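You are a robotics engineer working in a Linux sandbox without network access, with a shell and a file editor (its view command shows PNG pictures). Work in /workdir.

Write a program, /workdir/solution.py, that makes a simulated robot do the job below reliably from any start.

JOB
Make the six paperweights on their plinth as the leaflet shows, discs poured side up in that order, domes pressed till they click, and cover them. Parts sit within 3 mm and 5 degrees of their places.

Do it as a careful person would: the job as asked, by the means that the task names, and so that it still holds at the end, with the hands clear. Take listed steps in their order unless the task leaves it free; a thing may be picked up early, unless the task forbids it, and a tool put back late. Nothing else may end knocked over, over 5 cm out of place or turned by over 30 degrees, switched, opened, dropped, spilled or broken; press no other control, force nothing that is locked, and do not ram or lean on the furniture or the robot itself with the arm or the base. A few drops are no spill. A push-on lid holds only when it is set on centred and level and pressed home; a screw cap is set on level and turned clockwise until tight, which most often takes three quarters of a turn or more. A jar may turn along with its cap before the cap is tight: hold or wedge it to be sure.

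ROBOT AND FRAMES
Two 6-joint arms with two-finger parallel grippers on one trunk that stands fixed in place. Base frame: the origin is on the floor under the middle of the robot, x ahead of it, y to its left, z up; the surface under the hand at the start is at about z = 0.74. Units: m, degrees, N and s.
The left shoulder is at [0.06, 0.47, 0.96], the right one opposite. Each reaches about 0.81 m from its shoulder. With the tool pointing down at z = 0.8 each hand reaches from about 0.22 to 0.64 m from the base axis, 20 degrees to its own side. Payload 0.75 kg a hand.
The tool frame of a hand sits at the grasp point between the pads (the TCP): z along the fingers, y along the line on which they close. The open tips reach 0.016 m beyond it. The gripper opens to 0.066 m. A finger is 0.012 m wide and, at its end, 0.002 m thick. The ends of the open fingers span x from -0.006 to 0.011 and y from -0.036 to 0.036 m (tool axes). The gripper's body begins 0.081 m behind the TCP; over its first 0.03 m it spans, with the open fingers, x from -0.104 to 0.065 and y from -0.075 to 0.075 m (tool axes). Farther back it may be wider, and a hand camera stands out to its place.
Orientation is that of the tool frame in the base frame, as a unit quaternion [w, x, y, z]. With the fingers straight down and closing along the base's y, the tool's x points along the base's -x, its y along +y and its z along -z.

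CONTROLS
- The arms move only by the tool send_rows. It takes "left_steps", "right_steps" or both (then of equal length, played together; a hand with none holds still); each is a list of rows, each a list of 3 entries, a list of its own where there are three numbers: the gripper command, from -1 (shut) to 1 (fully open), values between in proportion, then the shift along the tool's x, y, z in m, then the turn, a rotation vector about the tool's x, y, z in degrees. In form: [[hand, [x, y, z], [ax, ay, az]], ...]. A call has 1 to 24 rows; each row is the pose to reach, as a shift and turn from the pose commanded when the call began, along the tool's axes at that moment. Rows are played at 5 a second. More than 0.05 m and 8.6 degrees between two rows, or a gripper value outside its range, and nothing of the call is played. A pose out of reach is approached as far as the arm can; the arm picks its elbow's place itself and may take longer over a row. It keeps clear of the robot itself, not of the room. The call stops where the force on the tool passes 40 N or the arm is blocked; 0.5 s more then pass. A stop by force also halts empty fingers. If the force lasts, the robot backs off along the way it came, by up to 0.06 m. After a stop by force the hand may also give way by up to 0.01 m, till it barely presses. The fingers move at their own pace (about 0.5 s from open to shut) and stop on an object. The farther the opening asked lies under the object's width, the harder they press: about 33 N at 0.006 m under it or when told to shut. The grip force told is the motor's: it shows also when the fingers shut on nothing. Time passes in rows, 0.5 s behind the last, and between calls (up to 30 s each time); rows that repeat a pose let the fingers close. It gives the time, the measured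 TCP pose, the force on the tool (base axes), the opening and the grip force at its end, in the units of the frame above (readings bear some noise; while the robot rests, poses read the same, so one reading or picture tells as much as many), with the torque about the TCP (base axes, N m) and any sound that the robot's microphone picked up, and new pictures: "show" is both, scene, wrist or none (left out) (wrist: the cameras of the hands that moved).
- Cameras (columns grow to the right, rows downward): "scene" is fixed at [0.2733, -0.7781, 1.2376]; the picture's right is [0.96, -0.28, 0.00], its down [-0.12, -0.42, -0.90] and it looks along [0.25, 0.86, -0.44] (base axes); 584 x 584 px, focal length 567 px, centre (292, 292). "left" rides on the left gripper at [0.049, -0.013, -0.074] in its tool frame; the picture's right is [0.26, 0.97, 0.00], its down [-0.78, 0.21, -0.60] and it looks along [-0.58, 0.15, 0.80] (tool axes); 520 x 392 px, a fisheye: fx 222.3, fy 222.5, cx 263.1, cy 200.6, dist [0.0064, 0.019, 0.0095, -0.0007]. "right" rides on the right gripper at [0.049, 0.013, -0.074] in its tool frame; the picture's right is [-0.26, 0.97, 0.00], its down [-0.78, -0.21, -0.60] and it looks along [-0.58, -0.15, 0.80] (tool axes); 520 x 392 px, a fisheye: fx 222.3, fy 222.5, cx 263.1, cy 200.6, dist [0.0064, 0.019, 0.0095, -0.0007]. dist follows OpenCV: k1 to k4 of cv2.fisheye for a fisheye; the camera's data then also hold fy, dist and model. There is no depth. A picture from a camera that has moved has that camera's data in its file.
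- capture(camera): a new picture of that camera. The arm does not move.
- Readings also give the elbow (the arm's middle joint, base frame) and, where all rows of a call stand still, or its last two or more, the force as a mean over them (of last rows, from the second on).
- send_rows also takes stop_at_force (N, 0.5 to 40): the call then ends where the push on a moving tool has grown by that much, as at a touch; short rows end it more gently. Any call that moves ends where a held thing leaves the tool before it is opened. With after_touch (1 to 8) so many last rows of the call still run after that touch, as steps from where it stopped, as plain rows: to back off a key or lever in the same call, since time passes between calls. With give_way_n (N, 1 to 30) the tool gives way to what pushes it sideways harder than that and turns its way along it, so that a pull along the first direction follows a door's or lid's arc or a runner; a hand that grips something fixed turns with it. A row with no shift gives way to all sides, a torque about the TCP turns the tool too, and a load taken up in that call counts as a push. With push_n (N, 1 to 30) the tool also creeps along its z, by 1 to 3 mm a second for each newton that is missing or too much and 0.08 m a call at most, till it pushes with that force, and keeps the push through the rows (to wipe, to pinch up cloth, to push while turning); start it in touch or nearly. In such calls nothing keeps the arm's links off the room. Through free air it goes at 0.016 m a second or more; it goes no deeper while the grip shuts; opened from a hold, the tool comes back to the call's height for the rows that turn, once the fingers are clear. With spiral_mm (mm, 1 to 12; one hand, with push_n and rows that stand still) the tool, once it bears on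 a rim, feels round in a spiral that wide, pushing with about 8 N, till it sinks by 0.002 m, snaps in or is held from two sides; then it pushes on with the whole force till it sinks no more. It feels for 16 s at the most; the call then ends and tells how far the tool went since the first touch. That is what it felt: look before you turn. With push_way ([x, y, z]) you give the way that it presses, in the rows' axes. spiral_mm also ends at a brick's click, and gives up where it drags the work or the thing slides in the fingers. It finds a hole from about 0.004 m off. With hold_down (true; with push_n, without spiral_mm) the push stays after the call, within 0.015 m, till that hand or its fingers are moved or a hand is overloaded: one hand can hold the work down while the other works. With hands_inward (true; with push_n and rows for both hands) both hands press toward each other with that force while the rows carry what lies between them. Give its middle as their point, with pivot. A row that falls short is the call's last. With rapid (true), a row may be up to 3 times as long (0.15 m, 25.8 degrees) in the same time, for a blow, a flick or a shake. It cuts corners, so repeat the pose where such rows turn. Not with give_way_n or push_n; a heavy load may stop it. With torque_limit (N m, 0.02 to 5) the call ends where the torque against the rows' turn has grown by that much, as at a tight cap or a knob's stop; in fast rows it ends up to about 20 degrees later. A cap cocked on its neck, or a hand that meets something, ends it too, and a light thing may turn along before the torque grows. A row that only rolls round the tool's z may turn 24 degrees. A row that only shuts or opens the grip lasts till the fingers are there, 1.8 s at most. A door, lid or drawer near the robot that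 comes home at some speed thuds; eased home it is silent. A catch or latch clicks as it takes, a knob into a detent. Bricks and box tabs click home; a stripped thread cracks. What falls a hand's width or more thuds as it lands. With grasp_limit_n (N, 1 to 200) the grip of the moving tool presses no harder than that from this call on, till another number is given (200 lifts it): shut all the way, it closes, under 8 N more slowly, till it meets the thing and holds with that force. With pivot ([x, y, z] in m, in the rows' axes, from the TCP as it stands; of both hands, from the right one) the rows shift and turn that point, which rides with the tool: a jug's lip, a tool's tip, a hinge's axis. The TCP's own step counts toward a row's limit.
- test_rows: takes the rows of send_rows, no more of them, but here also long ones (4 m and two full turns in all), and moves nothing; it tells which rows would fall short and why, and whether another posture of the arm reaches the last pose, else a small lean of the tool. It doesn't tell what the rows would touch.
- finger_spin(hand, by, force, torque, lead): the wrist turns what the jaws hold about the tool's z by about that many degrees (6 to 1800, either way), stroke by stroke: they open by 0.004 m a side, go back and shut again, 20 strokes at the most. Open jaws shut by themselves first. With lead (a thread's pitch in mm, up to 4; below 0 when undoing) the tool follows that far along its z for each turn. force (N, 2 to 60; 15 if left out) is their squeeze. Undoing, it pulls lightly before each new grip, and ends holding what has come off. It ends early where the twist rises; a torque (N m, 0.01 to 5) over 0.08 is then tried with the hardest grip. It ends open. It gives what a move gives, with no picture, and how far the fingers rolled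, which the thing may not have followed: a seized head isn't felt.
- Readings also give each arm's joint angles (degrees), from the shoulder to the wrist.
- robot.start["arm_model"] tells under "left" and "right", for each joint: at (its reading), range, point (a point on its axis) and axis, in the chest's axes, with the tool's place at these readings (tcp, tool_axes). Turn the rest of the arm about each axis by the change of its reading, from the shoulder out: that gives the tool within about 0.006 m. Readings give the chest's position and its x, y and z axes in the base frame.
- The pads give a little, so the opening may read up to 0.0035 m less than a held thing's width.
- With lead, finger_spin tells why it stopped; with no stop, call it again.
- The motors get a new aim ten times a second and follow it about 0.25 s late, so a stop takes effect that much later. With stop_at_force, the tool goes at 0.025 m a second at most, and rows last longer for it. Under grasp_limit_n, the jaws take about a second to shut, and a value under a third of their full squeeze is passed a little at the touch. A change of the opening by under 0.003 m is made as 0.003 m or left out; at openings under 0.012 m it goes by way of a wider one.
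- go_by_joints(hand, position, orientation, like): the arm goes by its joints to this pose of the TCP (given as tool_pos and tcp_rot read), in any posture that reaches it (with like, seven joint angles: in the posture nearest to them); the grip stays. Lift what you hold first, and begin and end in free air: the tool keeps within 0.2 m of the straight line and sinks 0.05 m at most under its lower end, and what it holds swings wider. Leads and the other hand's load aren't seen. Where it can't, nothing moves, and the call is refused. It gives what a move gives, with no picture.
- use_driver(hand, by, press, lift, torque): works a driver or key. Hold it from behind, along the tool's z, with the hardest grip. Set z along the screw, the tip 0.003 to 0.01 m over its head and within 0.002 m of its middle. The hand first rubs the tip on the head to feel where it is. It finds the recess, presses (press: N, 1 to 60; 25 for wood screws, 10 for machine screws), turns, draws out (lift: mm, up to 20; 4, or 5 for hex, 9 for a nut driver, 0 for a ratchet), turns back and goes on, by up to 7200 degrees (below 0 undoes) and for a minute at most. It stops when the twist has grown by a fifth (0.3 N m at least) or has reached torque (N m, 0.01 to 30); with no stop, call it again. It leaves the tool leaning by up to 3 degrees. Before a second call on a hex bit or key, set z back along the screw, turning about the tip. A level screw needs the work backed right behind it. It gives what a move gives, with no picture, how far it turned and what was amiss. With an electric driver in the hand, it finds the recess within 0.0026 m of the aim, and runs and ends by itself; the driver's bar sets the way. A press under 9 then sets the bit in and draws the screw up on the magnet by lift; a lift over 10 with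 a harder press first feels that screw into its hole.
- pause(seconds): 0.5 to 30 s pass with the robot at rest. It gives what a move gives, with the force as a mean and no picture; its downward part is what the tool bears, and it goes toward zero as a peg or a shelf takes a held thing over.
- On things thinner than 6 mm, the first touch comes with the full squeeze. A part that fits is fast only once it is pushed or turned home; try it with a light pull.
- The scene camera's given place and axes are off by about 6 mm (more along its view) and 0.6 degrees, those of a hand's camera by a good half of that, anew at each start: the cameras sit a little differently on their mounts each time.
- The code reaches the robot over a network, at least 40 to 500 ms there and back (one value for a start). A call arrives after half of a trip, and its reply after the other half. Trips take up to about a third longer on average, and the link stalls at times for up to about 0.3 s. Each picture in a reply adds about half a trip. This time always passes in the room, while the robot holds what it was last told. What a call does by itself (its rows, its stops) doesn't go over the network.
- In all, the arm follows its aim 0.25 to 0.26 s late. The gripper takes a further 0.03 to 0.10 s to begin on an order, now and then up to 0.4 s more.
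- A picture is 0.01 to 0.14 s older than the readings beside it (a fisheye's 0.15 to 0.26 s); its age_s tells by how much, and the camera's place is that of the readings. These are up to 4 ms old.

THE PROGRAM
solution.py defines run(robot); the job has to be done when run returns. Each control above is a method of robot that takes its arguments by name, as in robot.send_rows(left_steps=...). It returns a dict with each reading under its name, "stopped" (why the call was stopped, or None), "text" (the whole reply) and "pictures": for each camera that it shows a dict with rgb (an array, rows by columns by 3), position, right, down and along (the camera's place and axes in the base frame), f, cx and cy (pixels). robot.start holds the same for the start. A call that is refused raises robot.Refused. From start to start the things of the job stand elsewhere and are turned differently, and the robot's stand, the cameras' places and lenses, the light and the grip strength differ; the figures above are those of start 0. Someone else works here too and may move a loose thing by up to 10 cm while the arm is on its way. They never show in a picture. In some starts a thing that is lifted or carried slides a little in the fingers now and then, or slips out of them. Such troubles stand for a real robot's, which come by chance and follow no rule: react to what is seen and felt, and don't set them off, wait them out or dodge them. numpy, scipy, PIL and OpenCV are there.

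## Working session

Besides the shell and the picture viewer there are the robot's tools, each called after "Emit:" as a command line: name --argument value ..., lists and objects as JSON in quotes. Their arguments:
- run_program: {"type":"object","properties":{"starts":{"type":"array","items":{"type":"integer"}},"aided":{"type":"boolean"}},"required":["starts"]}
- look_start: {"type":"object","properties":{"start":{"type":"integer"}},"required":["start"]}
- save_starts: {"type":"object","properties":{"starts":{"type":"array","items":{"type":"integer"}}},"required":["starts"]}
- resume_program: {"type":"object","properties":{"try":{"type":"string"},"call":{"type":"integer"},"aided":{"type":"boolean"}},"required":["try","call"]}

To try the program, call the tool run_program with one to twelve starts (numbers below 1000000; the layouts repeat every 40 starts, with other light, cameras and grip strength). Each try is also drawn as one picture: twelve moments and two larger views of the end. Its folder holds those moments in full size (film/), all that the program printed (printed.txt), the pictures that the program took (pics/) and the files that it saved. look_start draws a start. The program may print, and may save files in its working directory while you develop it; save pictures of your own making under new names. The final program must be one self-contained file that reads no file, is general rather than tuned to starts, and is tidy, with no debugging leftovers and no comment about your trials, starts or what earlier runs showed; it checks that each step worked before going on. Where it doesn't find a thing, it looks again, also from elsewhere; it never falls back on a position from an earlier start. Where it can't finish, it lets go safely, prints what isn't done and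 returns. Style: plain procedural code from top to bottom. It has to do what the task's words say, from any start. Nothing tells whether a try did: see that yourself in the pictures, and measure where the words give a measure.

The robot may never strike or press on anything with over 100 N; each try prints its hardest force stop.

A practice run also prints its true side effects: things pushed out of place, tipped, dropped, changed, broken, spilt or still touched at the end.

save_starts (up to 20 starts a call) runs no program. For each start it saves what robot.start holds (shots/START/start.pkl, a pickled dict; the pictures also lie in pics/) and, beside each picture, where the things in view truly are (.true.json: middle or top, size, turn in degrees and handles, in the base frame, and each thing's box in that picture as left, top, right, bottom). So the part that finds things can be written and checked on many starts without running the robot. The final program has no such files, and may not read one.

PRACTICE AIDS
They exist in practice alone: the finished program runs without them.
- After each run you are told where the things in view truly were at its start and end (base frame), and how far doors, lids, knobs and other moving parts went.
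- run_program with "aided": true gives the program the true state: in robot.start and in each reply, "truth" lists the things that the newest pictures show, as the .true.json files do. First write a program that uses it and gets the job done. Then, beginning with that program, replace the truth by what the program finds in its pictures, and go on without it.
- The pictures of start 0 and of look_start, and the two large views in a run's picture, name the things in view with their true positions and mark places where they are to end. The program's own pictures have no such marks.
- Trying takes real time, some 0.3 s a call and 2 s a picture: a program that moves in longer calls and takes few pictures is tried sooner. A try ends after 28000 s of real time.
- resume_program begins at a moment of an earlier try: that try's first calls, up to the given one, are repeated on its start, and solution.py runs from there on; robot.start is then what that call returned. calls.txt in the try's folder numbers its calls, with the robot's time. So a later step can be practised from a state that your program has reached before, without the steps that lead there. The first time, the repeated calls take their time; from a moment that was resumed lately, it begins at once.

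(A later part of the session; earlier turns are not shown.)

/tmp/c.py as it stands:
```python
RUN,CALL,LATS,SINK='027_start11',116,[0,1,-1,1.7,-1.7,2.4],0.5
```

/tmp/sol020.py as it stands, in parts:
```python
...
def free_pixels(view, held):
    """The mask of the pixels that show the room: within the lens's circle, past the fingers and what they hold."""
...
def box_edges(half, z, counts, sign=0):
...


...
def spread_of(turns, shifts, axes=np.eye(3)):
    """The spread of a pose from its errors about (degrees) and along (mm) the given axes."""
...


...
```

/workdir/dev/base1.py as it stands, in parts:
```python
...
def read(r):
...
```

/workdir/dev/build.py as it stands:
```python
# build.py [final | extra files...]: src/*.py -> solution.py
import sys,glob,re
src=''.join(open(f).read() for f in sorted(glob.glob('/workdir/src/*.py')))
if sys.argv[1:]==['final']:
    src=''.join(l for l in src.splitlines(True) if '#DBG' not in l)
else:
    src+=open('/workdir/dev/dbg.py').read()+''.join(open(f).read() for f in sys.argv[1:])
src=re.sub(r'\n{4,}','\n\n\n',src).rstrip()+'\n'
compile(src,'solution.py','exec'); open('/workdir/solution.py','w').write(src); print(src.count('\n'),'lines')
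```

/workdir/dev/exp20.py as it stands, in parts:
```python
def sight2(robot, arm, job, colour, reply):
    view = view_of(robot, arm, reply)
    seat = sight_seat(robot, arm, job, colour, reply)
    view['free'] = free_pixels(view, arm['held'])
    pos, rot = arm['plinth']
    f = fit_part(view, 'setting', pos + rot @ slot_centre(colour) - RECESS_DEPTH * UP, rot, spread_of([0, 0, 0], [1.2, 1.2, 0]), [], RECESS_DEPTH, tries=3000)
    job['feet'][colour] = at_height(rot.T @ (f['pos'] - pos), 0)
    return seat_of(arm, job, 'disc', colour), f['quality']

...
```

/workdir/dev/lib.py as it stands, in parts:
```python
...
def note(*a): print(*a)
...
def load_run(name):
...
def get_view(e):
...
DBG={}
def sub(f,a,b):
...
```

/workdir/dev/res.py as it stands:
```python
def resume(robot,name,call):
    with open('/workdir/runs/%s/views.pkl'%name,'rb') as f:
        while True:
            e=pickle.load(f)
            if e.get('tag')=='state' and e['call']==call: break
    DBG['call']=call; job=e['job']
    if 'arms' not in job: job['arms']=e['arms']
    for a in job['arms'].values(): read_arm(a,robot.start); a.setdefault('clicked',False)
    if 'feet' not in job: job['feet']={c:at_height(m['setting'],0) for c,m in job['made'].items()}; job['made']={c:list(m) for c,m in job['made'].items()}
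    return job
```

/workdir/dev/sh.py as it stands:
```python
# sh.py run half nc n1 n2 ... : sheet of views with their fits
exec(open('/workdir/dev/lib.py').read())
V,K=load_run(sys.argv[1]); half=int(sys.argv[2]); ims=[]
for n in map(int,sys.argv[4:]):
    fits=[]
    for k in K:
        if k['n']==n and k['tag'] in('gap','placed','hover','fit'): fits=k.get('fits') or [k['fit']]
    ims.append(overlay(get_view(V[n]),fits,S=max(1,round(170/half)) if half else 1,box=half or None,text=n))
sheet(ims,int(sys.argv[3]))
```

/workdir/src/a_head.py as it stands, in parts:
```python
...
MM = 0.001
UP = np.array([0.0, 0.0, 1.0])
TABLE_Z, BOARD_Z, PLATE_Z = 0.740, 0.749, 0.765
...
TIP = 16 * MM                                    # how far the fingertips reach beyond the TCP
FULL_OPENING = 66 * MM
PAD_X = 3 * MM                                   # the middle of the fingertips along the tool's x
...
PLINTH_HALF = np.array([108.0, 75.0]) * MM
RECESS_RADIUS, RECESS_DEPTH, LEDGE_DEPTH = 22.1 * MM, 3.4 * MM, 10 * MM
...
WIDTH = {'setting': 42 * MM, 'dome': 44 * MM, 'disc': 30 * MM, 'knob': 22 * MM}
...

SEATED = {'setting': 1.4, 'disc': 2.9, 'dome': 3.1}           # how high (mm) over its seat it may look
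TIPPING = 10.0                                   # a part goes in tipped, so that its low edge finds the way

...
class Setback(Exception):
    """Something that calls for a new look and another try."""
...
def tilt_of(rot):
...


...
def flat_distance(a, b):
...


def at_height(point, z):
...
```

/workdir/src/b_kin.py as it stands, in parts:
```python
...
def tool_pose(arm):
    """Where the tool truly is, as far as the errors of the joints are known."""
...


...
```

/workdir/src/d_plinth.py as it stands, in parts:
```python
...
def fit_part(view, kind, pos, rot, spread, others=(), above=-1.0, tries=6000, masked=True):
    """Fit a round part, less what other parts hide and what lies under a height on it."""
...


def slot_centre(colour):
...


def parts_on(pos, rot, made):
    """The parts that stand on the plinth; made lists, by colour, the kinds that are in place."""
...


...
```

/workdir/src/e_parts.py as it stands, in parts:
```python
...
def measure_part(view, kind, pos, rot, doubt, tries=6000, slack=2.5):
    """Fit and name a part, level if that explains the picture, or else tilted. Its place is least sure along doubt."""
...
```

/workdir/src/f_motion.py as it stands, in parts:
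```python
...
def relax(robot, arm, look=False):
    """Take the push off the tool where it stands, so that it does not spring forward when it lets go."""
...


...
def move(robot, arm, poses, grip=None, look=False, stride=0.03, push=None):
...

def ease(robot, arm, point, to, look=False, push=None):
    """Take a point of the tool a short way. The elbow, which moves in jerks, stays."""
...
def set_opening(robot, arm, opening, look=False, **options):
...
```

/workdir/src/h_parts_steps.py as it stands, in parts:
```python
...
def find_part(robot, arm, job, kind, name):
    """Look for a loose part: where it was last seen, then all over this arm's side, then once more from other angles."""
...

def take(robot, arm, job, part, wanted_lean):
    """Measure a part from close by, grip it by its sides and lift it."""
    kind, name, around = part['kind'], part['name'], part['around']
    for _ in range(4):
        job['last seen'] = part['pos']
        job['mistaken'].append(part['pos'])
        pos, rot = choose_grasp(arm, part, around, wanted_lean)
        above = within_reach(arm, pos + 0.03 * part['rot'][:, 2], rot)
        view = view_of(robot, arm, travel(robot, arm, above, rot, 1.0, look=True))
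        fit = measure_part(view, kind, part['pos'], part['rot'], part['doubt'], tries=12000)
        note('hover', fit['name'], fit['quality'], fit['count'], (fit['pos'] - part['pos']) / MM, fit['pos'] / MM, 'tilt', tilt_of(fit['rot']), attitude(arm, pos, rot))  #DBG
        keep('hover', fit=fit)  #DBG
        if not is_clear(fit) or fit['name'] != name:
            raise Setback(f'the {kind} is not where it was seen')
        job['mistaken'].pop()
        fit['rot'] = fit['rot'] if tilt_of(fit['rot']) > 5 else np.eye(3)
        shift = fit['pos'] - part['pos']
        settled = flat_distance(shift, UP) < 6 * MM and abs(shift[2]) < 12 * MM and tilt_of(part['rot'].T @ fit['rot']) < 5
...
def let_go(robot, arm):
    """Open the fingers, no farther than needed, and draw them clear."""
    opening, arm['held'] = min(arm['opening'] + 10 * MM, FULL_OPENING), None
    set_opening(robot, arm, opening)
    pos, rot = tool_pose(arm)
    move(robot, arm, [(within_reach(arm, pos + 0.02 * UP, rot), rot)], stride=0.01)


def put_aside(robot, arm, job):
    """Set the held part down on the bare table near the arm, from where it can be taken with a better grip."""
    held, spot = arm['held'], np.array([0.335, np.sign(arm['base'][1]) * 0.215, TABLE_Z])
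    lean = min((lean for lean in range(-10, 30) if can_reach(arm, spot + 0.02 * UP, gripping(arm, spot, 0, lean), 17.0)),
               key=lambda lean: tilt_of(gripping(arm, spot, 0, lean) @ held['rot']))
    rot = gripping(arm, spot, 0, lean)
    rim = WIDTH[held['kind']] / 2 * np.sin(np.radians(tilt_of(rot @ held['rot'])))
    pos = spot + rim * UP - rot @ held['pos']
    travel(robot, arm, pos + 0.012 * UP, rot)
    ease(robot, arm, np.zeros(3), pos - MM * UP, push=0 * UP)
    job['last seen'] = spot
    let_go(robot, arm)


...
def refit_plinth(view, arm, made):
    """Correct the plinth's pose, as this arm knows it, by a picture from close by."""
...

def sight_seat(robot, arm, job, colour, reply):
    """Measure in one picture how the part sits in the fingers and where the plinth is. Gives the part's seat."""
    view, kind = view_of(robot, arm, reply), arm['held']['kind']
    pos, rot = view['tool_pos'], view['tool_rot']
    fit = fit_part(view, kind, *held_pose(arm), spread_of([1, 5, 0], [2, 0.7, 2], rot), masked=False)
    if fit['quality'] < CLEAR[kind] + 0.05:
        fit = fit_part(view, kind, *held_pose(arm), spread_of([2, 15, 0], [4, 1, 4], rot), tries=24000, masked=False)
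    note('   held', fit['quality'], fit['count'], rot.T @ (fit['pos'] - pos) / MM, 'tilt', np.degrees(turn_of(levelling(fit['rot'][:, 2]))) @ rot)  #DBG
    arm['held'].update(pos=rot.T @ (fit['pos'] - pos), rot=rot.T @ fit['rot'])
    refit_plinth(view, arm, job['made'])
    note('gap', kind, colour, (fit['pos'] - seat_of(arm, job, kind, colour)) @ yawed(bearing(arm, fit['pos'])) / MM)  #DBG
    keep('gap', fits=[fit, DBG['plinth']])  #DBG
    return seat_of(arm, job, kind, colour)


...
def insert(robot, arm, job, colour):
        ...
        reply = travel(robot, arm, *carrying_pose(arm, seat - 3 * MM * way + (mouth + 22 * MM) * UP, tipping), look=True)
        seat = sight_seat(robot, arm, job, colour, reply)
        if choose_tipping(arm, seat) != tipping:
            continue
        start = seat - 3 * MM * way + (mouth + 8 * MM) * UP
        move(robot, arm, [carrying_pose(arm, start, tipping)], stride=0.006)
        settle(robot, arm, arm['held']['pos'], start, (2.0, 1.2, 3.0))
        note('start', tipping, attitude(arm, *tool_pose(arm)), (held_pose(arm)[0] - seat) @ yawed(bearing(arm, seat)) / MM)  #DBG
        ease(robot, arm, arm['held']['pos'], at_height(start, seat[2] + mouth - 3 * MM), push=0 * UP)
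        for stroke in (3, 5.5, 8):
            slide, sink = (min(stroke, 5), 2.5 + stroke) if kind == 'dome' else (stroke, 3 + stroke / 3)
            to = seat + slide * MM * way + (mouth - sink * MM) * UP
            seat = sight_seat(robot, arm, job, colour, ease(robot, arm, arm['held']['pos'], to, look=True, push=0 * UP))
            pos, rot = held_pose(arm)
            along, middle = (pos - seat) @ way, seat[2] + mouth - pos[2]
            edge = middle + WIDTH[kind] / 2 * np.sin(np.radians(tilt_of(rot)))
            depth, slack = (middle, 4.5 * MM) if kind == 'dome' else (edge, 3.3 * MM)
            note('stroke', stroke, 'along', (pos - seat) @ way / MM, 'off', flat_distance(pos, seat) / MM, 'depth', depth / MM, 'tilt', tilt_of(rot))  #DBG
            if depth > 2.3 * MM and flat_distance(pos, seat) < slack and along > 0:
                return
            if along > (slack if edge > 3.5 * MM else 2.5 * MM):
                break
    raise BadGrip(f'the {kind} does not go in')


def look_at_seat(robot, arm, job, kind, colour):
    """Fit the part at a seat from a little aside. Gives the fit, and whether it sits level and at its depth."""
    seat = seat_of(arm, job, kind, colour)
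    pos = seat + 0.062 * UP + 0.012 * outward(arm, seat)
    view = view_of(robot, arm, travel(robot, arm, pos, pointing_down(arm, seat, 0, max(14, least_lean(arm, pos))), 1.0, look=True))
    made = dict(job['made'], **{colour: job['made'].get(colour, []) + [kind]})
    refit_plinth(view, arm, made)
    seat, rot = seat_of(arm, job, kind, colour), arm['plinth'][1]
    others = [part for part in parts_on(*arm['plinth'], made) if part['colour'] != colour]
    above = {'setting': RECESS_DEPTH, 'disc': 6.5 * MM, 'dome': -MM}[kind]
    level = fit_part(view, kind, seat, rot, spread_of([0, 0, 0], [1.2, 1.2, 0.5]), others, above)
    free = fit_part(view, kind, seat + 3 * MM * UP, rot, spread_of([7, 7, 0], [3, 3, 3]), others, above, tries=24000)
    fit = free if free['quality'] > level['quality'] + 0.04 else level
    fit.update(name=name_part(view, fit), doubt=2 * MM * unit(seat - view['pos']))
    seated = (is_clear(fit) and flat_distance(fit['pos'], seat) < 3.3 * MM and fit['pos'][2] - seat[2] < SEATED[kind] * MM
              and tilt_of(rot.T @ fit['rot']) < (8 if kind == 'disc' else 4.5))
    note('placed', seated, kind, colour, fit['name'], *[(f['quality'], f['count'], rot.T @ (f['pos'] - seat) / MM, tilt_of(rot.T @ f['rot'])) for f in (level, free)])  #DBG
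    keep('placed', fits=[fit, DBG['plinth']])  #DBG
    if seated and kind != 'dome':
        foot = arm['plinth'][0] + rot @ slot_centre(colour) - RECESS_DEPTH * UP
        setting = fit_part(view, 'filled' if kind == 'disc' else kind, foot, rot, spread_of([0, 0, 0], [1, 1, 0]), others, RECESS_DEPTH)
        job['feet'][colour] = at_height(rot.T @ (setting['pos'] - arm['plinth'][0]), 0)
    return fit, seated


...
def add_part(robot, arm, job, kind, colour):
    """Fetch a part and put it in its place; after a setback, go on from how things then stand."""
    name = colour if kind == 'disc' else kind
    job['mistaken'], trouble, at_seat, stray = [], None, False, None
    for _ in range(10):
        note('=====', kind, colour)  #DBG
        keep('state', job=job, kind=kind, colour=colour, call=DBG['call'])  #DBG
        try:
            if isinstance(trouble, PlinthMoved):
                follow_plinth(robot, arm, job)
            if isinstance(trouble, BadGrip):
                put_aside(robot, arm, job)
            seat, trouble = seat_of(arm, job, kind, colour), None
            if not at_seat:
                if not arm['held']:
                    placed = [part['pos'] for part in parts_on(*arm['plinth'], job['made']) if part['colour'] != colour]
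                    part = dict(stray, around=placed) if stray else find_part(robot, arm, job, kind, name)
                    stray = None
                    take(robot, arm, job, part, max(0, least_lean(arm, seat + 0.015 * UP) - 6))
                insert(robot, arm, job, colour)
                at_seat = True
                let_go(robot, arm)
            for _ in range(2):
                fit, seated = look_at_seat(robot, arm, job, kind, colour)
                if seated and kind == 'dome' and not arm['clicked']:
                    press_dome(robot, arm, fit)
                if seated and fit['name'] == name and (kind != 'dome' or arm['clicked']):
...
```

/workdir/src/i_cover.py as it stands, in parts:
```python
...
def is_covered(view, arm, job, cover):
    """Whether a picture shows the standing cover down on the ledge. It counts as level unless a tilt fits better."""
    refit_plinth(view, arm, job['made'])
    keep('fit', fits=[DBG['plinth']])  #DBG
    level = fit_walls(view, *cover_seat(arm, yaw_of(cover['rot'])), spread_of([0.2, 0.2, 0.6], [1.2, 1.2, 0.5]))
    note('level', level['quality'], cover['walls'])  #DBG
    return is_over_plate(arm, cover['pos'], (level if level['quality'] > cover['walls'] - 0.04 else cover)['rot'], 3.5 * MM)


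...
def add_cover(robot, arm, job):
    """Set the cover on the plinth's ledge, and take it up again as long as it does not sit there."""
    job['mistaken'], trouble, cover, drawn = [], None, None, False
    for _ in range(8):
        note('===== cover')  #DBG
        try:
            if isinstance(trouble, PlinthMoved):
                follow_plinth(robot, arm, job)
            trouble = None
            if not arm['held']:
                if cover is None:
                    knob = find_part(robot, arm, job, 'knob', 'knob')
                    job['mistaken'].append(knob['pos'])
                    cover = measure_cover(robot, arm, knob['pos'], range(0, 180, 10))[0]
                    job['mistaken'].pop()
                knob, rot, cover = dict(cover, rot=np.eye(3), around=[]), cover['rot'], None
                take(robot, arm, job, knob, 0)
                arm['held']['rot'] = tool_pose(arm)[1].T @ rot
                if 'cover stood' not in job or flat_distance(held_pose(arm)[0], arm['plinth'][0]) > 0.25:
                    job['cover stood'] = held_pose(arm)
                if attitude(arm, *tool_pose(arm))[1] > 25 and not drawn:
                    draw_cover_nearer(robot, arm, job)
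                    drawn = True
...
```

Emit:
resume_program --try "027_start11" --call 116

```text
start 11: the program ran to its end; ended at 461 s after 86 calls; force stops 0; side effects: none; picture: runs/030_start11/film.png
truly, at the start (base frame, m): slate plinth middle [0.468, -0.035, 0.752], turned -63.0 degrees; metal setting middle [0.455, 0.221, 0.758], turned -87.0 degrees; teal poured disc middle [0.435, -0.36, 0.759], turned -93.0 degrees; metal setting middle [0.459, 0.15, 0.758], turned -87.0 degrees; orange poured disc middle [0.493, -0.364, 0.759], turned -93.0 degrees; metal setting middle [0.527, 0.225, 0.758], turned -87.0 degrees; purple poured disc middle [0.443, -0.237, 0.759], turned -93.0 degrees; metal setting middle [0.531, 0.153, 0.758], turned -87.0 degrees; yellow poured disc middle [0.497, -0.302, 0.759], turned -93.0 degrees; metal setting middle [0.599, 0.229, 0.758], turned -87.0 degrees; blue poured disc middle [0.501, -0.24, 0.759], turned -93.0 degrees; metal setting middle [0.635, 0.127, 0.758], turned 22.0 degrees; pink poured disc middle [0.439, -0.298, 0.759], turned -93.0 degrees; clear cover middle [0.622, -0.309, 0.784], turned -93.0 degrees; glass dome middle [0.447, 0.365, 0.76], turned -87.0 degrees; glass dome middle [0.451, 0.293, 0.76], turned -87.0 degrees
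truly, at the end (base frame, m): slate plinth middle [0.334, -0.012, 0.752], turned -63.0 degrees; metal setting middle [0.334, -0.085, 0.77], turned -119.0 degrees; teal poured disc middle [0.332, 0.061, 0.775], turned -50.0 degrees; metal setting middle [0.303, -0.027, 0.77], turned -110.0 degrees; orange poured disc middle [0.493, -0.364, 0.759], turned -93.0 degrees; metal setting middle [0.275, 0.033, 0.77], turned -117.0 degrees; purple poured disc middle [0.391, -0.055, 0.775], turned -134.0 degrees; metal setting middle [0.392, -0.056, 0.77], turned -107.0 degrees; yellow poured disc middle [0.275, 0.033, 0.775], turned -48.0 degrees; metal setting middle [0.362, 0.003, 0.77], turned -115.0 degrees; blue poured disc middle [0.303, -0.027, 0.775], turned -60.0 degrees; metal setting middle [0.333, 0.061, 0.77], turned -1.0 degrees; pink poured disc middle [0.334, -0.085, 0.775], turned -123.0 degrees; clear cover middle [0.622, -0.309, 0.784], turned -93.0 degrees; glass dome middle [0.447, 0.365, 0.76], turned -87.0 degrees; glass dome middle [0.451, 0.293, 0.76], turned -87.0 degrees
pink [ 0.7 -0.3  6.9] True
blue [0.5 1.3 6.4] True
yellow [ 0.2 -0.3  6. ] True
purple [0.  1.  7.7] True
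orange the disc is not where it was seen
teal [-1.1  1.2  8.4] True
```

```bash
cd /workdir && grep "=====\|STROKE\|OPEN\|placed\|SETBACK" runs/030*/log.txt | cut -c1-170
```

```text
c116 v-1 ===== disc pink 0
c130 v6 STROKE 1.0 z 6.5 gap [0.71 -0.33 6.94] relax [-0.11 0.03 0.06] q 0.482 tip 10.0
c131 v7 OPEN [-0.11 -0.74 0.28]
c133 v8 placed True disc pink pink (0.866 44 [0.26 0.29 0.06] 8.54e-07) (0.873 44 [0.29 0.12 0.49] 0.225)
c133 v8 ===== disc blue 1
c148 v12 STROKE 1.0 z 5.7 gap [0.52 1.33 6.38] relax [-0.08 -0.09 0.13] q 0.541 tip 10.0
c149 v13 OPEN [-0.01 0.02 0.19]
c151 v14 placed True disc blue blue (0.809 44 [0.02 0.34 0.37] 1.48e-06) (0.813 44 [0.29 -0.37 1.68] 1.5)
c151 v14 ===== disc yellow -1
c163 v18 STROKE 1.0 z 5.5 gap [0.24 -0.32 5.97] relax [-1.10 -0.03 0.07] q 0.519 tip 10.0
c164 v19 OPEN [0.67 -0.49 0.30]
c166 v20 placed True disc yellow yellow (0.861 44 [0.08 0.17 0.35] 1.48e-06) (0.893 44 [0.41 -0.39 1.45] 0.871)
c166 v20 ===== disc purple 1.7
c181 v27 STROKE 1.0 z 6.9 gap [0.04 0.98 7.73] relax [0.01 0.13 1.02] q 0.469 tip 10.0
c182 v28 OPEN [0.18 -0.40 0.15]
c184 v29 placed True disc purple purple (0.8 44 [-0.63 0.07 0.12] 1.48e-06) (0.797 44 [-0.56 0.06 0.27] 0.596)
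c184 v29 ===== disc orange -1.7
c186 v31 SETBACK the disc is not where it was seen
c186 v31 ===== disc teal 2.4
c197 v35 STROKE 1.0 z 7.0 gap [1.05 2.03 8.43] relax [-0.32 0.12 1.12] q 0.452 tip 10.0
c199 v36 STROKE 2.0 z 7.0 gap [-1.14 1.23 8.40] relax [-0.37 -0.03 0.18] q 0.45 tip 10.0
c200 v37 OPEN [0.04 -0.08 0.18]
c202 v38 placed True disc teal teal (0.777 44 [-1.02 0.45 0.03] 1.91e-06) (0.774 44 [-0.68 0.23 0.86] 2.4)
```

```bash
cd /workdir && grep "c18[4-6] " runs/030*/log.txt | cut -c1-300; python3 dev/sh.py 030 0 2 30 31; echo "RUN,CALL,LATS,SINK='027_start11',116,[2.5,-2.5,3.2,-3.2,4,-4],0.0" > /tmp/c.py; python3 dev/build.py dev/res.py /tmp/c.py dev/exp20.py
```

```text
c184 v28    miss [-0.13 -0.14 -0.08 0.18 0.26 0.18] [-0.13 -0.84 1.48]
c184 v29    plinth 0.708 145 [-0.73 0.45 0.13] tilt 0.418
c184 v29 placed True disc purple purple (0.8 44 [-0.63 0.07 0.12] 1.48e-06) (0.797 44 [-0.56 0.06 0.27] 0.596)
c184 v29 ===== disc orange -1.7
c185 v29    miss [-0.03 -0.05 0.27 -0.01 -0.14 -0.05] [-0.70 -0.25 -1.02]
c185 v30 survey orange ((purple [645.6 -121.9 750.2] 0.586) (orange [477.8 -350.0 756.2] 0.773) (yellow [486.3 -222.3 748.2] 0.379) (yellow [650.2 -308.0 746.5] 0.507) (yellow [483.4 -289.8 748.0] 0.323) (yellow [510.9 -382.2 757.8] 0.273) (yellow [526.8 -203.7 751.0] 0.316) (yellow [574.1 -242.7 75
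c186 v30    miss [0.10 0.37 -0.39 -0.10 0.24 0.08] [0.82 0.52 -1.27]
c186 v31 hover orange 0.374 50 [0.09 0.23 0.01] [477.9 -349.8 756.2] tilt 0.293 (-1.83e-16 -0)
c186 v31 SETBACK the disc is not where it was seen
c186 v31 ===== disc teal 2.4
1566 lines
```

View /workdir/v/a.png

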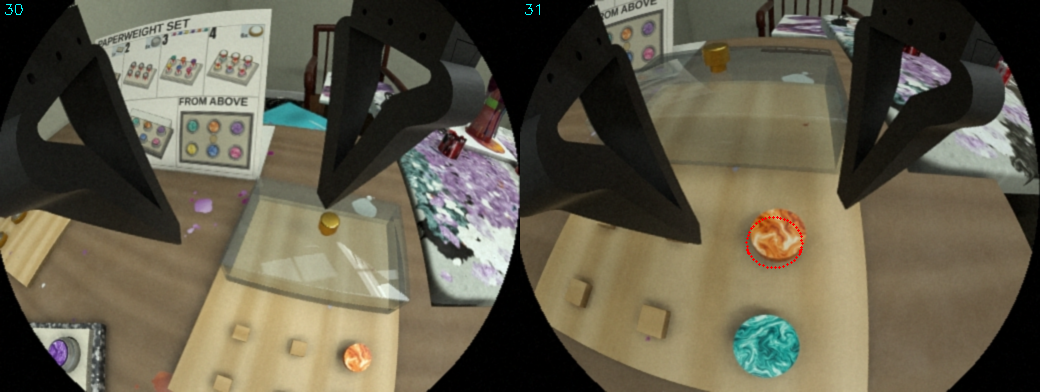

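Emit:
resume_program --try "027_start11" --call 116

```text
start 11: the program ran to its end; ended at 494 s after 97 calls; force stops 0; side effects: none; picture: runs/031_start11/film.png
truly, at the start (base frame, m): slate plinth middle [0.468, -0.035, 0.752], turned -63.0 degrees; metal setting middle [0.455, 0.221, 0.758], turned -87.0 degrees; teal poured disc middle [0.435, -0.36, 0.759], turned -93.0 degrees; metal setting middle [0.459, 0.15, 0.758], turned -87.0 degrees; orange poured disc middle [0.493, -0.364, 0.759], turned -93.0 degrees; metal setting middle [0.527, 0.225, 0.758], turned -87.0 degrees; purple poured disc middle [0.443, -0.237, 0.759], turned -93.0 degrees; metal setting middle [0.531, 0.153, 0.758], turned -87.0 degrees; yellow poured disc middle [0.497, -0.302, 0.759], turned -93.0 degrees; metal setting middle [0.599, 0.229, 0.758], turned -87.0 degrees; blue poured disc middle [0.501, -0.24, 0.759], turned -93.0 degrees; metal setting middle [0.635, 0.127, 0.758], turned 22.0 degrees; pink poured disc middle [0.439, -0.298, 0.759], turned -93.0 degrees; clear cover middle [0.622, -0.309, 0.784], turned -93.0 degrees; glass dome middle [0.447, 0.365, 0.76], turned -87.0 degrees; glass dome middle [0.451, 0.293, 0.76], turned -87.0 degrees
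truly, at the end (base frame, m): slate plinth middle [0.334, -0.012, 0.752], turned -63.0 degrees; metal setting middle [0.332, -0.085, 0.77], turned -120.0 degrees; teal poured disc middle [0.334, 0.061, 0.775], turned -48.0 degrees; metal setting middle [0.304, -0.028, 0.77], turned -109.0 degrees; orange poured disc middle [0.362, 0.003, 0.775], turned -50.0 degrees; metal setting middle [0.273, 0.032, 0.77], turned -119.0 degrees; purple poured disc middle [0.392, -0.056, 0.775], turned 7.0 degrees; metal setting middle [0.393, -0.057, 0.77], turned -112.0 degrees; yellow poured disc middle [0.272, 0.033, 0.775], turned -48.0 degrees; metal setting middle [0.361, 0.004, 0.77], turned -115.0 degrees; blue poured disc middle [0.304, -0.027, 0.775], turned -60.0 degrees; metal setting middle [0.335, 0.061, 0.77], turned -6.0 degrees; pink poured disc middle [0.332, -0.085, 0.775], turned -5.0 degrees; clear cover middle [0.622, -0.309, 0.784], turned -93.0 degrees; glass dome middle [0.447, 0.365, 0.76], turned -87.0 degrees; glass dome middle [0.451, 0.293, 0.76], turned -87.0 degrees
pink [0.7 0.9 2.7] True
blue [ 1.  -1.2  7. ] True
yellow [0.2 0.8 6.5] True
purple [ 0.5 -1.6  7.7] True
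orange [0.7 3.  7.5] True
teal [-0.1 -2.5  7.8] True
```

```bash
cd /workdir && grep "=====\|STROKE\|OPEN\|placed\|SETBACK" runs/031*/log.txt | cut -c1-170
```

```text
c116 v-1 ===== disc pink 2.5
c130 v6 STROKE 1.0 z 6.0 gap [0.75 0.89 2.66] relax [-0.32 0.46 0.18] q 0.498 tip 10.0
c131 v7 OPEN [0.16 -0.93 0.23]
c133 v8 placed True disc pink pink (0.87 44 [-0.61 -0.21 0.09] 0) (0.876 44 [-0.47 -0.80 1.29] 1.2)
c133 v8 ===== disc blue -2.5
c144 v12 STROKE 1.0 z 7.0 gap [0.99 -1.16 7.01] relax [-0.09 -0.15 0.20] q 0.43 tip 10.0
c145 v13 OPEN [0.11 0.03 -0.10]
c147 v14 placed True disc blue blue (0.737 44 [-0.53 0.65 0.06] 0) (0.763 44 [-0.08 -0.09 1.36] 2.0)
c147 v14 ===== disc yellow 3.2
c157 v18 STROKE 1.0 z 6.0 gap [2.22 2.15 6.64] relax [0.08 0.32 0.72] q 0.53 tip 10.0
c159 v19 STROKE 2.0 z 6.0 gap [0.23 0.83 6.55] relax [-0.06 -0.67 0.25] q 0.471 tip 10.0
c160 v20 OPEN [0.22 -0.42 0.34]
c162 v21 placed True disc yellow yellow (0.878 44 [-0.70 -0.23 0.18] 0) (0.904 44 [-0.23 -0.75 1.65] 1.2)
c162 v21 ===== disc purple -3.2
c179 v28 STROKE 1.0 z 7.0 gap [0.45 -1.56 7.68] relax [-0.25 -0.01 0.40] q 0.54 tip 10.0
c180 v29 OPEN [0.32 0.20 0.16]
c182 v30 placed True disc purple purple (0.851 44 [-0.56 0.02 -0.05] 0) (0.849 44 [-0.46 -0.45 0.60] 1.1)
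c182 v30 ===== disc orange 4
c193 v34 STROKE 1.0 z 6.0 gap [0.72 3.02 7.48] relax [0.58 -0.38 0.15] q 0.475 tip 10.0
c194 v35 OPEN [0.33 0.12 0.41]
c196 v36 placed True disc orange orange (0.863 44 [0.48 0.47 0.09] 0) (0.866 44 [0.55 0.29 0.46] 0.582)
c196 v36 ===== disc teal -4
c210 v43 STROKE 1.0 z 6.8 gap [-0.07 -2.54 7.80] relax [0.30 0.56 -0.12] q 0.47 tip 10.0
c211 v44 OPEN [-0.66 -0.07 -0.68]
c213 v45 placed True disc teal teal (0.819 44 [-0.51 -0.17 0.04] 0) (0.822 44 [-0.18 -0.61 0.94] 0.703)
```

```bash
cd /workdir && ls runs | tail -3 && grep -n "def relax" -A5 src/f_motion.py; python3 - <<'EOF'
exec(open('/workdir/dev/lib.py').read())
V,K=load_run('030_start11'); v=get_view(V[31])
f=[k for k in K if k['tag']=='hover' and k['n']==31][0]['fit']
print(f['pos']/MM,f['doubt']/MM)
for sl,tr in ((2.5,12000),(2.5,40000),(3.5,12000),(3.5,30000),(5,30000)):
    t=time.time(); g=measure_part(v,'disc',f['pos'],np.eye(3),f['doubt'],tries=tr,slack=sl); print(sl,tr,(g['pos']-f['pos'])/MM,g['quality'],tilt_of(g['rot']),time.time()-t)
EOF
```

```text
029_start11
030_start11
031_start11
50:def relax(robot, arm, look=False):
51-    """Take the push off the tool where it stands, so that it does not spring forward when it lets go."""
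52-    arm['load'] = np.zeros(6)
53-    return play(robot, arm, [arm['joints'] + leads_at(arm, arm['joints']).mean(0)] * 2, look=look)
54-
55-
[ 477.93 -349.79  756.21] [ 2.65  0.1  -6.48]
2.5 12000 [ 0.02 -0.04 -0.03] 0.36920358764352684 0.04890860564735721 0.10109376907348633
2.5 40000 [ 5.2  -1.89  0.83] 0.7506102435170855 2.1859122684532357 0.2000875473022461
3.5 12000 [ 4.38 -1.93  2.04] 0.7293329786505529 0.48530296574221815 0.07250666618347168
3.5 30000 [ 4.54 -1.88  1.69] 0.7289084485029949 0.2796933896996639 0.11827945709228516
5 30000 [ 4.56 -1.81  1.69] 0.7320922307535319 0.3139305831534805 0.11858367919921875
```

```bash
cd /workdir && grep -c "placed True" runs/02[037]*/log.txt; grep "placed False" runs/02[037]*/log.txt | grep -v "027_start11\|027_start3" | cut -c1-200; grep -h "SLIP" runs/0[12]*/log.txt | head -20; grep -h "stroke" runs/02[37]*/log.txt | wc -l
```

```text
runs/020_start2/log.txt:17
runs/020_start7/log.txt:18
runs/023_start3/log.txt:0
runs/023_start5/log.txt:18
runs/023_start6/log.txt:18
runs/023_start8/log.txt:18
runs/027_start10/log.txt:18
runs/027_start11/log.txt:11
runs/027_start12/log.txt:18
runs/027_start3/log.txt:9
runs/027_start9/log.txt:18
runs/020_start2/log.txt:c52 v19 placed False setting pink setting (0.61 136 [-0.91 -1.04 0.65] 0) (0.669 128 [-0.81 -2.09 1.80] 3.3)
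runs/020_start2/log.txt:c364 v129 placed False dome teal setting (0.67 111 [0.04 -0.76 1.31] 2.09e-06) (0.662 111 [0.15 -0.89 1.58] 0.467)
runs/020_start2/log.txt:c365 v130 placed False dome teal setting (0.701 111 [0.04 -0.65 1.30] 2.26e-06) (0.687 111 [0.18 -0.86 1.66] 0.36)
c346 v111 SLIP [592.1 352.1 830.6]
c92 v29 SLIP [531.8 186.7 834.1]
c61 v19 SLIP [429.3 128.1 836.9]
c152 v54 SLIP [337.6 166.8 837.7]
c209 v79 SLIP [429.2 3.50 830.0]
c36 v13 SLIP [370.1 193.9 835.0]
166
```

```bash
cd /workdir && cat src/g_plinth_steps.py | sed -n 1,128p
```

```text
# ---------------------------------------------------------------- step 1: the plinth

def find_plinth(robot, arm, job):
    """Look for the plinth, first where it was last seen, then all over the table's middle."""
    spots = [job['plinth'][0]] if 'plinth' in job else []
    spots += [np.array([x, y, PLATE_Z]) for x, y in ((0.52, 0.02), (0.42, 0.0), (0.56, 0.1), (0.56, -0.1), (0.34, 0.0))]
    for spot in spots:
        view = look_at(robot, arm, spot, 0.31, lean=12.0)
        if 'first_view' in arm and calibrate_eye(arm, [view, arm['first_view']]):
            del arm['first_view']
            view = view_of(robot, arm, view['reply'])
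        fit = search_plinth(view, yaw_of(job['plinth'][1]) if 'plinth' in job else -90.0, job['made'])
        if fit:
            job['stand'] += 1
            record_sighting(arm, view, fit, job['stand'])
            job['plinth'] = calibrate_joints(arm)
            return
    raise Failed('the plinth was not found')


def sight_plinth(robot, arm, job, viewpoints):
    """Look at the plinth from several sides, to learn its place and the errors of the arm's joints."""
    for distance, lean, roll in viewpoints:
        pos, rot = job['plinth']
        view = look_at(robot, arm, pos, distance, lean, roll, ahead=12.0)
        spread = np.vstack([spread_of([2, 2, 2], [0, 0, 0]), spread_of([0, 0, 0], [5, 5, 5])])
        fit = fit_plinth(view, pos, rot, spread, job['made'])
        note('sight', fit['quality'], fit['count'], (fit['pos'] - pos) / MM)  #DBG
        if fit['quality'] > 0.45 and fit['count'] > 80 and flat_distance(fit['pos'], pos) < 0.02:
            record_sighting(arm, view, fit, job['stand'])
            job['plinth'] = calibrate_joints(arm)
        else:
            find_plinth(robot, arm, job)


def choose_pinch(arm, pos, rot):
    """The tool's pose and the width for a pinch of the plate, nearly upright and in line with the pull, or None."""
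    options = []
    for centre, yaw, width in BRIDGES:
        tip = pos + rot @ np.r_[centre, 0] * MM - UP * RECESS_DEPTH
        roll = wrapped(yaw_of(rot) + yaw - bearing(arm, tip), 180)
        for lean in range(0, 53, 2):
            axes = gripping(arm, tip, roll, lean)
            tcp = tip - axes @ [PAD_X + min(0.15 * lean, 5.0) * MM, 0, TIP]
            if can_reach(arm, tcp + 0.004 * outward(arm, tcp), axes, 14.0):
                cost = lean + 0.05 * abs(roll) + 0.2 * abs(tip[1] - pos[1]) / MM - 2 * width
                options.append((cost, tcp, axes, width * MM))
                break
    return min(options, key=lambda option: option[0])[1:] if options else None


def drag_path(shift, lean):
    """Steps that make up a shift of the plinth: straight back from between the boards, and sideways at the last.

    A hand that leans far draws it only part of the way.
    """
    if lean > 9:
        shift = np.array([max(shift[0], -0.1 if lean < 36 else -0.06), 0, 0])
    corner = np.array([min(0.0, shift[0] + 0.06), 0, 0])
    return [step for a, b in ((0 * UP, corner), (corner, shift))
            for step in np.linspace(a, b, int(np.ceil(flat_distance(a, b) / 0.028)) + 1)[1:]]


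def drag_plinth(robot, arm, job, goal):
    """Pinch the plinth and slide it toward a goal, with as much pull as keeps the hand on its path."""
    pos, rot = job['plinth']
    tcp, axes, width = choose_pinch(arm, pos, rot)
    view = view_of(robot, arm, travel(robot, arm, within_reach(arm, tcp + UP * 0.03, axes), axes, 1.0, look=True, height=0.86))
    fit = fit_plinth(view, pos, rot, spread_of([1, 1, 1], [3, 3, 2]), job['made'])
    note('pinch', fit['quality'], fit['count'], (fit['pos'] - pos) / MM, attitude(arm, tcp, axes), width)  #DBG
    if fit['quality'] < 0.4:
        return
    tcp = fit['pos'] + fit['rot'] @ rot.T @ (tcp - pos)
    move(robot, arm, [(tcp + UP * 0.012, axes)], grip_for(width + 0.024))
    move(robot, arm, [(tcp, axes)], stride=0.006, push=-2 * UP)
    set_opening(robot, arm, 0.0)
    start, pull = tool_pose(arm)[0], 4.5
    path = drag_path(at_height(goal - pos[:2], 0), tilt_of(-axes))
    for to in start + np.array(path + path[-1:]).reshape(-1, 3):
        if abs(arm['opening'] - width) < 6 * MM and flat_distance(to, tool_pose(arm)[0]) > 8 * MM:
            way = unit(at_height(to - tool_pose(arm)[0], 0))
            move(robot, arm, [(to, axes)], stride=0.012, push=pull * way + UP)
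            pull = float(np.clip(pull + 0.15 * (to - tool_pose(arm)[0]) @ way / MM, 0, 10))
            note('drag', (tool_pose(arm)[0] - start) / MM, pull, arm['opening'])  #DBG
    if arm['opening'] > width - 6 * MM:
        follow(robot, arm, [arm['joints']] * 3, push=0 * UP)
        set_opening(robot, arm, width + 0.018)
    now, axes = tool_pose(arm)
    job['plinth'] = (pos + at_height(now - start, 0), rot)
    move(robot, arm, [(within_reach(arm, now + UP * 0.04, axes), axes)], push=0 * UP)


def plinth_goal(pos, rot):
    """Where both hands reach all of the plinth, which still stands wholly on the table."""
    return np.array([max(0.295, 0.197 + np.abs(rot[0, :2]) @ PLINTH_HALF), np.clip(pos[1], -0.008, 0.012)])


def bring_plinth(robot, job):
    """Draw the plinth to the middle of the table's near side and calibrate both arms on it."""
    arm, other = job['arms']['left'], job['arms']['right']
    park(robot, other)
    find_plinth(robot, arm, job)
    change = job['plinth'][0][1] < -0.015
    for attempt in range(10):
        if change:
            arm, other = other, arm
            park(robot, other)
            find_plinth(robot, arm, job)
        if len(arm['sightings']) < 3:
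            sight_plinth(robot, arm, job, [(0.21, 0, 40), (0.21, 0, -40)])
        pos, rot = job['plinth']
        if flat_distance(pos, plinth_goal(pos, rot)) < 0.012 + 0.0016 * attempt:
            break
        change = choose_pinch(arm, pos, rot) is None
        if not change:
            drag_plinth(robot, arm, job, plinth_goal(pos, rot))
            find_plinth(robot, arm, job)
    else:
        raise Failed('the plinth could not be drawn within reach')
    job['plinth'] = (pos, rot if job['made'] else facing(rot, -90.0))
    job['stand'] += 1
    for hand in (arm, other):
        if hand is other:
            find_plinth(robot, hand, job)
        sight_plinth(robot, hand, job, [(0.19, 0, 55), (0.15, 0, 0), (0.19, 0, -55)])
        hand['plinth'] = job['plinth']
        park(robot, hand)
```

```bash
cd /workdir && cp -r src /workdir/dev/src_before_gentle && python3 - <<'EOF'
exec(open('/workdir/dev/lib.py').read())
sub('a_head','''
SEATED = {''','''# Stroke by stroke, how far (mm) a part is aimed past its seat and under that mouth.
STROKES = {'setting': [(3, 4), (5.5, 4.8), (8, 5.7)], 'disc': [(1, 1.5), (2.5, 1.5), (4, 1.5)],
           'dome': [(3, 5.5), (5, 8), (5, 10.5)]}
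SEATED = {''')
sub('h_parts','''        for stroke in (3, 5.5, 8):
            slide, sink = (min(stroke, 5), 2.5 + stroke) if kind == 'dome' else (stroke, 3 + stroke / 3)
            to = seat + slide * MM * way + (mouth - sink * MM) * UP
            seat = sight_seat(robot, arm, job, colour, ease(robot, arm, arm['held']['pos'], to, look=True, push=0 * UP))
''','''        for slide, sink in STROKES[kind]:
            ease(robot, arm, arm['held']['pos'], seat + slide * MM * way + (mouth - sink * MM) * UP, push=0 * UP)
            seat = sight_seat(robot, arm, job, colour, relax(robot, arm, look=True))
''')
sub('h_parts',"at_height(start, seat[2] + mouth - 3 * MM), push","at_height(start, seat[2] + mouth - min(3, STROKES[kind][0][1]) * MM), push")
sub('h_parts',"note('stroke', stroke, 'along'","note('stroke', slide, 'along'")
sub('h_parts',"""            depth, slack = (middle, 4.5 * MM) if kind == 'dome' else (edge, 3.3 * MM)
""","""            depth, slack = (middle, 4.5 * MM) if kind == 'dome' else (edge, 3.3 * MM if kind == 'setting' else 2.6 * MM)
""")
sub('h_parts',"if depth > 2.3 * MM and flat_distance(pos, seat) < slack and along > 0:","if depth > 2.1 * MM and flat_distance(pos, seat) < slack and along > -MM * (kind == 'disc'):")
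sub('h_parts','''def sight_seat(robot''','''def fit_foot(view, arm, job, kind, colour):
    """Measure where in its recess a setting stands, be it empty or filled."""
    pos, rot = arm['plinth']
    others = [part for part in parts_on(pos, rot, job['made']) if part['colour'] != colour]
    foot = pos + rot @ slot_centre(colour) - RECESS_DEPTH * UP
    fit = fit_part(view, kind, foot, rot, spread_of([0, 0, 0], [1.2, 1.2, 0]), others, RECESS_DEPTH)
    job['feet'][colour] = at_height(rot.T @ (fit['pos'] - pos), 0)
    note('   foot', fit['quality'], fit['count'], (fit['pos'] - foot) / MM)  #DBG


def sight_seat(robot''')
sub('h_parts','''    refit_plinth(view, arm, job['made'])
    note('gap',''','''    view['free'] = free_pixels(view, arm['held'])
    refit_plinth(view, arm, job['made'])
    if kind == 'disc':
        fit_foot(view, arm, job, 'setting', colour)
    note('gap',''')
sub('h_parts','''        foot = arm['plinth'][0] + rot @ slot_centre(colour) - RECESS_DEPTH * UP
        setting = fit_part(view, 'filled' if kind == 'disc' else kind, foot, rot, spread_of([0, 0, 0], [1, 1, 0]), others, RECESS_DEPTH)
        job['feet'][colour] = at_height(rot.T @ (setting['pos'] - arm['plinth'][0]), 0)
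''','''        fit_foot(view, arm, job, 'filled' if kind == 'disc' else kind, colour)
''')
sub('h_parts',"flat_distance(fit['pos'], seat) < 3.3 * MM and fit['pos'][2]","flat_distance(fit['pos'], seat) < (4.5 if kind == 'disc' else 3.3) * MM\n              and fit['pos'][2]")
sub('h_parts',"""< SEATED[kind] * MM
              and tilt_of""","""< SEATED[kind] * MM and tilt_of""")
sub('h_parts',"""    opening, arm['held'] = min(arm['opening'] + 10 * MM, FULL_OPENING), None
""","""    opening = min(arm['opening'] + (4 if arm['held']['kind'] == 'disc' else 10) * MM, FULL_OPENING)
    arm['held'] = None
""")
sub('h_parts',"""    job['last seen'] = spot
    let_go""","""    relax(robot, arm)
    job['last seen'] = spot
    let_go""")
sub('h_parts',"fit = measure_part(view, kind, part['pos'], part['rot'], part['doubt'], tries=12000)","fit = measure_part(view, kind, part['pos'], part['rot'], part['doubt'], tries=30000, slack=3.2)")
# neighbours and obstruction
sub('h_parts','''def take(robot, arm, job, part, wanted_lean):
    """Measure a part from close by, grip it by its sides and lift it."""
    kind, name, around = part['kind'], part['name'], part['around']
''','''def neighbours(arm, job, part):
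    """The middles of what may be in the fingers' way: other parts, the plinth's sides, and what they met before."""
    pos, rot = arm['plinth']
    places = [other['pos'] for other in parts_on(pos, rot, job['made']) if other['kind'] == 'setting'
              and flat_distance(other['pos'], part['pos']) > 0.012]
    if part['pos'][2] < PLATE_Z - 9 * MM:
        places += list(pos + box_edges(PLINTH_HALF - 0.012, 0, (9, 6))[:, :3] @ rot.T)
    return places + part.get('around', []) + job['in the way']


def take(robot, arm, job, part, wanted_lean):
    """Measure a part from close by and grip it by its sides."""
    kind, name, around = part['kind'], part['name'], neighbours(arm, job, part)
''')
sub('h_parts','''    set_opening(robot, arm, 0.0)
    now, axes = tool_pose(arm)
    note('shut\'''','''    if tool_pose(arm)[0][2] > pos[2] + 2.8 * MM:
        job['in the way'] += [pos + rot @ [PAD_X, side * (WIDTH[kind] / 2 + 20 * MM), TIP] for side in (-1, 1)]
        move(robot, arm, [(above, rot)], stride=0.012)
        raise Setback(f'the fingers do not get down beside the {kind}')
    set_opening(robot, arm, 0.0)
    now, axes = tool_pose(arm)
    note('shut\'''')
sub('h_parts',"""                    placed = [part['pos'] for part in parts_on(*arm['plinth'], job['made']) if part['colour'] != colour]
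                    part = dict(stray, around=placed) if stray else find_part(robot, arm, job, kind, name)
                    stray = None
""","""                    part, stray = stray or find_part(robot, arm, job, kind, name), None
""")
sub('h_parts',"job['mistaken'], trouble, at_seat, stray = [], None, False, None","job['mistaken'], job['in the way'], trouble, at_seat, stray = [], [], None, False, None")
sub('i_cover',"job['mistaken'], trouble, cover, drawn = [], None, None, False","job['mistaken'], job['in the way'], trouble, cover, drawn = [], [], None, None, False")
sub('i_cover',"dict(cover, rot=np.eye(3), around=[])","dict(cover, rot=np.eye(3))")
EOF
grep -n "let_go" src/*.py; sed -n 60,94p src/i_cover.py; python3 dev/build.py
```

```text
src/h_parts_steps.py:123:def let_go(robot, arm):
src/h_parts_steps.py:144:    let_go(robot, arm)
src/h_parts_steps.py:301:                let_go(robot, arm)
src/i_cover.py:80:    let_go(robot, arm)
src/i_cover.py:93:    let_go(robot, arm)
src/i_cover.py:169:            let_go(robot, arm)
    feet = (corners @ rot.T + pos - seat) @ axes
    note('   misfit', axes.T @ (pos - seat) / MM, np.degrees(turn_of(axes.T @ rot)), (PLATE_HALF - np.abs(feet[:, :2])).max() / MM, (feet[:, 2] + KNOB_Z) / MM)  #DBG
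    return (PLATE_HALF - np.abs(feet[:, :2])).max() < 1.5 * MM and feet[:, 2].max() + KNOB_Z < height


def is_covered(view, arm, job, cover):
    """Whether a picture shows the standing cover down on the ledge. It counts as level unless a tilt fits better."""
    refit_plinth(view, arm, job['made'])
    keep('fit', fits=[DBG['plinth']])  #DBG
    level = fit_walls(view, *cover_seat(arm, yaw_of(cover['rot'])), spread_of([0.2, 0.2, 0.6], [1.2, 1.2, 0.5]))
    note('level', level['quality'], cover['walls'])  #DBG
    return is_over_plate(arm, cover['pos'], (level if level['quality'] > cover['walls'] - 0.04 else cover)['rot'], 3.5 * MM)


def draw_cover_nearer(robot, arm, job):
    """Set the cover down a little nearer, where the hand can take it with less lean."""
    pos, rot = held_pose(arm)
    job['last seen'] = pos - 0.042 * unit(np.array([1.0, 0, 0]) + 0.5 * outward(arm, pos))
    move(robot, arm, [holding_pose(arm, place + 0.008 * UP, rot) for place in (pos, job['last seen'])], stride=0.012)
    ease(robot, arm, arm['held']['pos'], job['last seen'] - 2 * MM * UP, push=-COVER_WEIGHT * UP)
    let_go(robot, arm)


def set_cover_aside(robot, arm, job):
    """Take the cover back to where it stood, and let go of it there."""
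    pos, rot = held_pose(arm)
    home, axes = job['cover stood']
    high = PLATE_Z + KNOB_Z + 0.046
    axes = facing(axes, yaw_of(rot) + bearing(arm, home) - bearing(arm, pos))
    move(robot, arm, [holding_pose(arm, at_height(pos, high), rot), holding_pose(arm, at_height(home, high), axes),
                      holding_pose(arm, home + 0.008 * UP, axes)], stride=0.02)
    ease(robot, arm, arm['held']['pos'], home - 2 * MM * UP, push=-COVER_WEIGHT * UP)
    job['last seen'] = home
    let_go(robot, arm)

1538 lines
```

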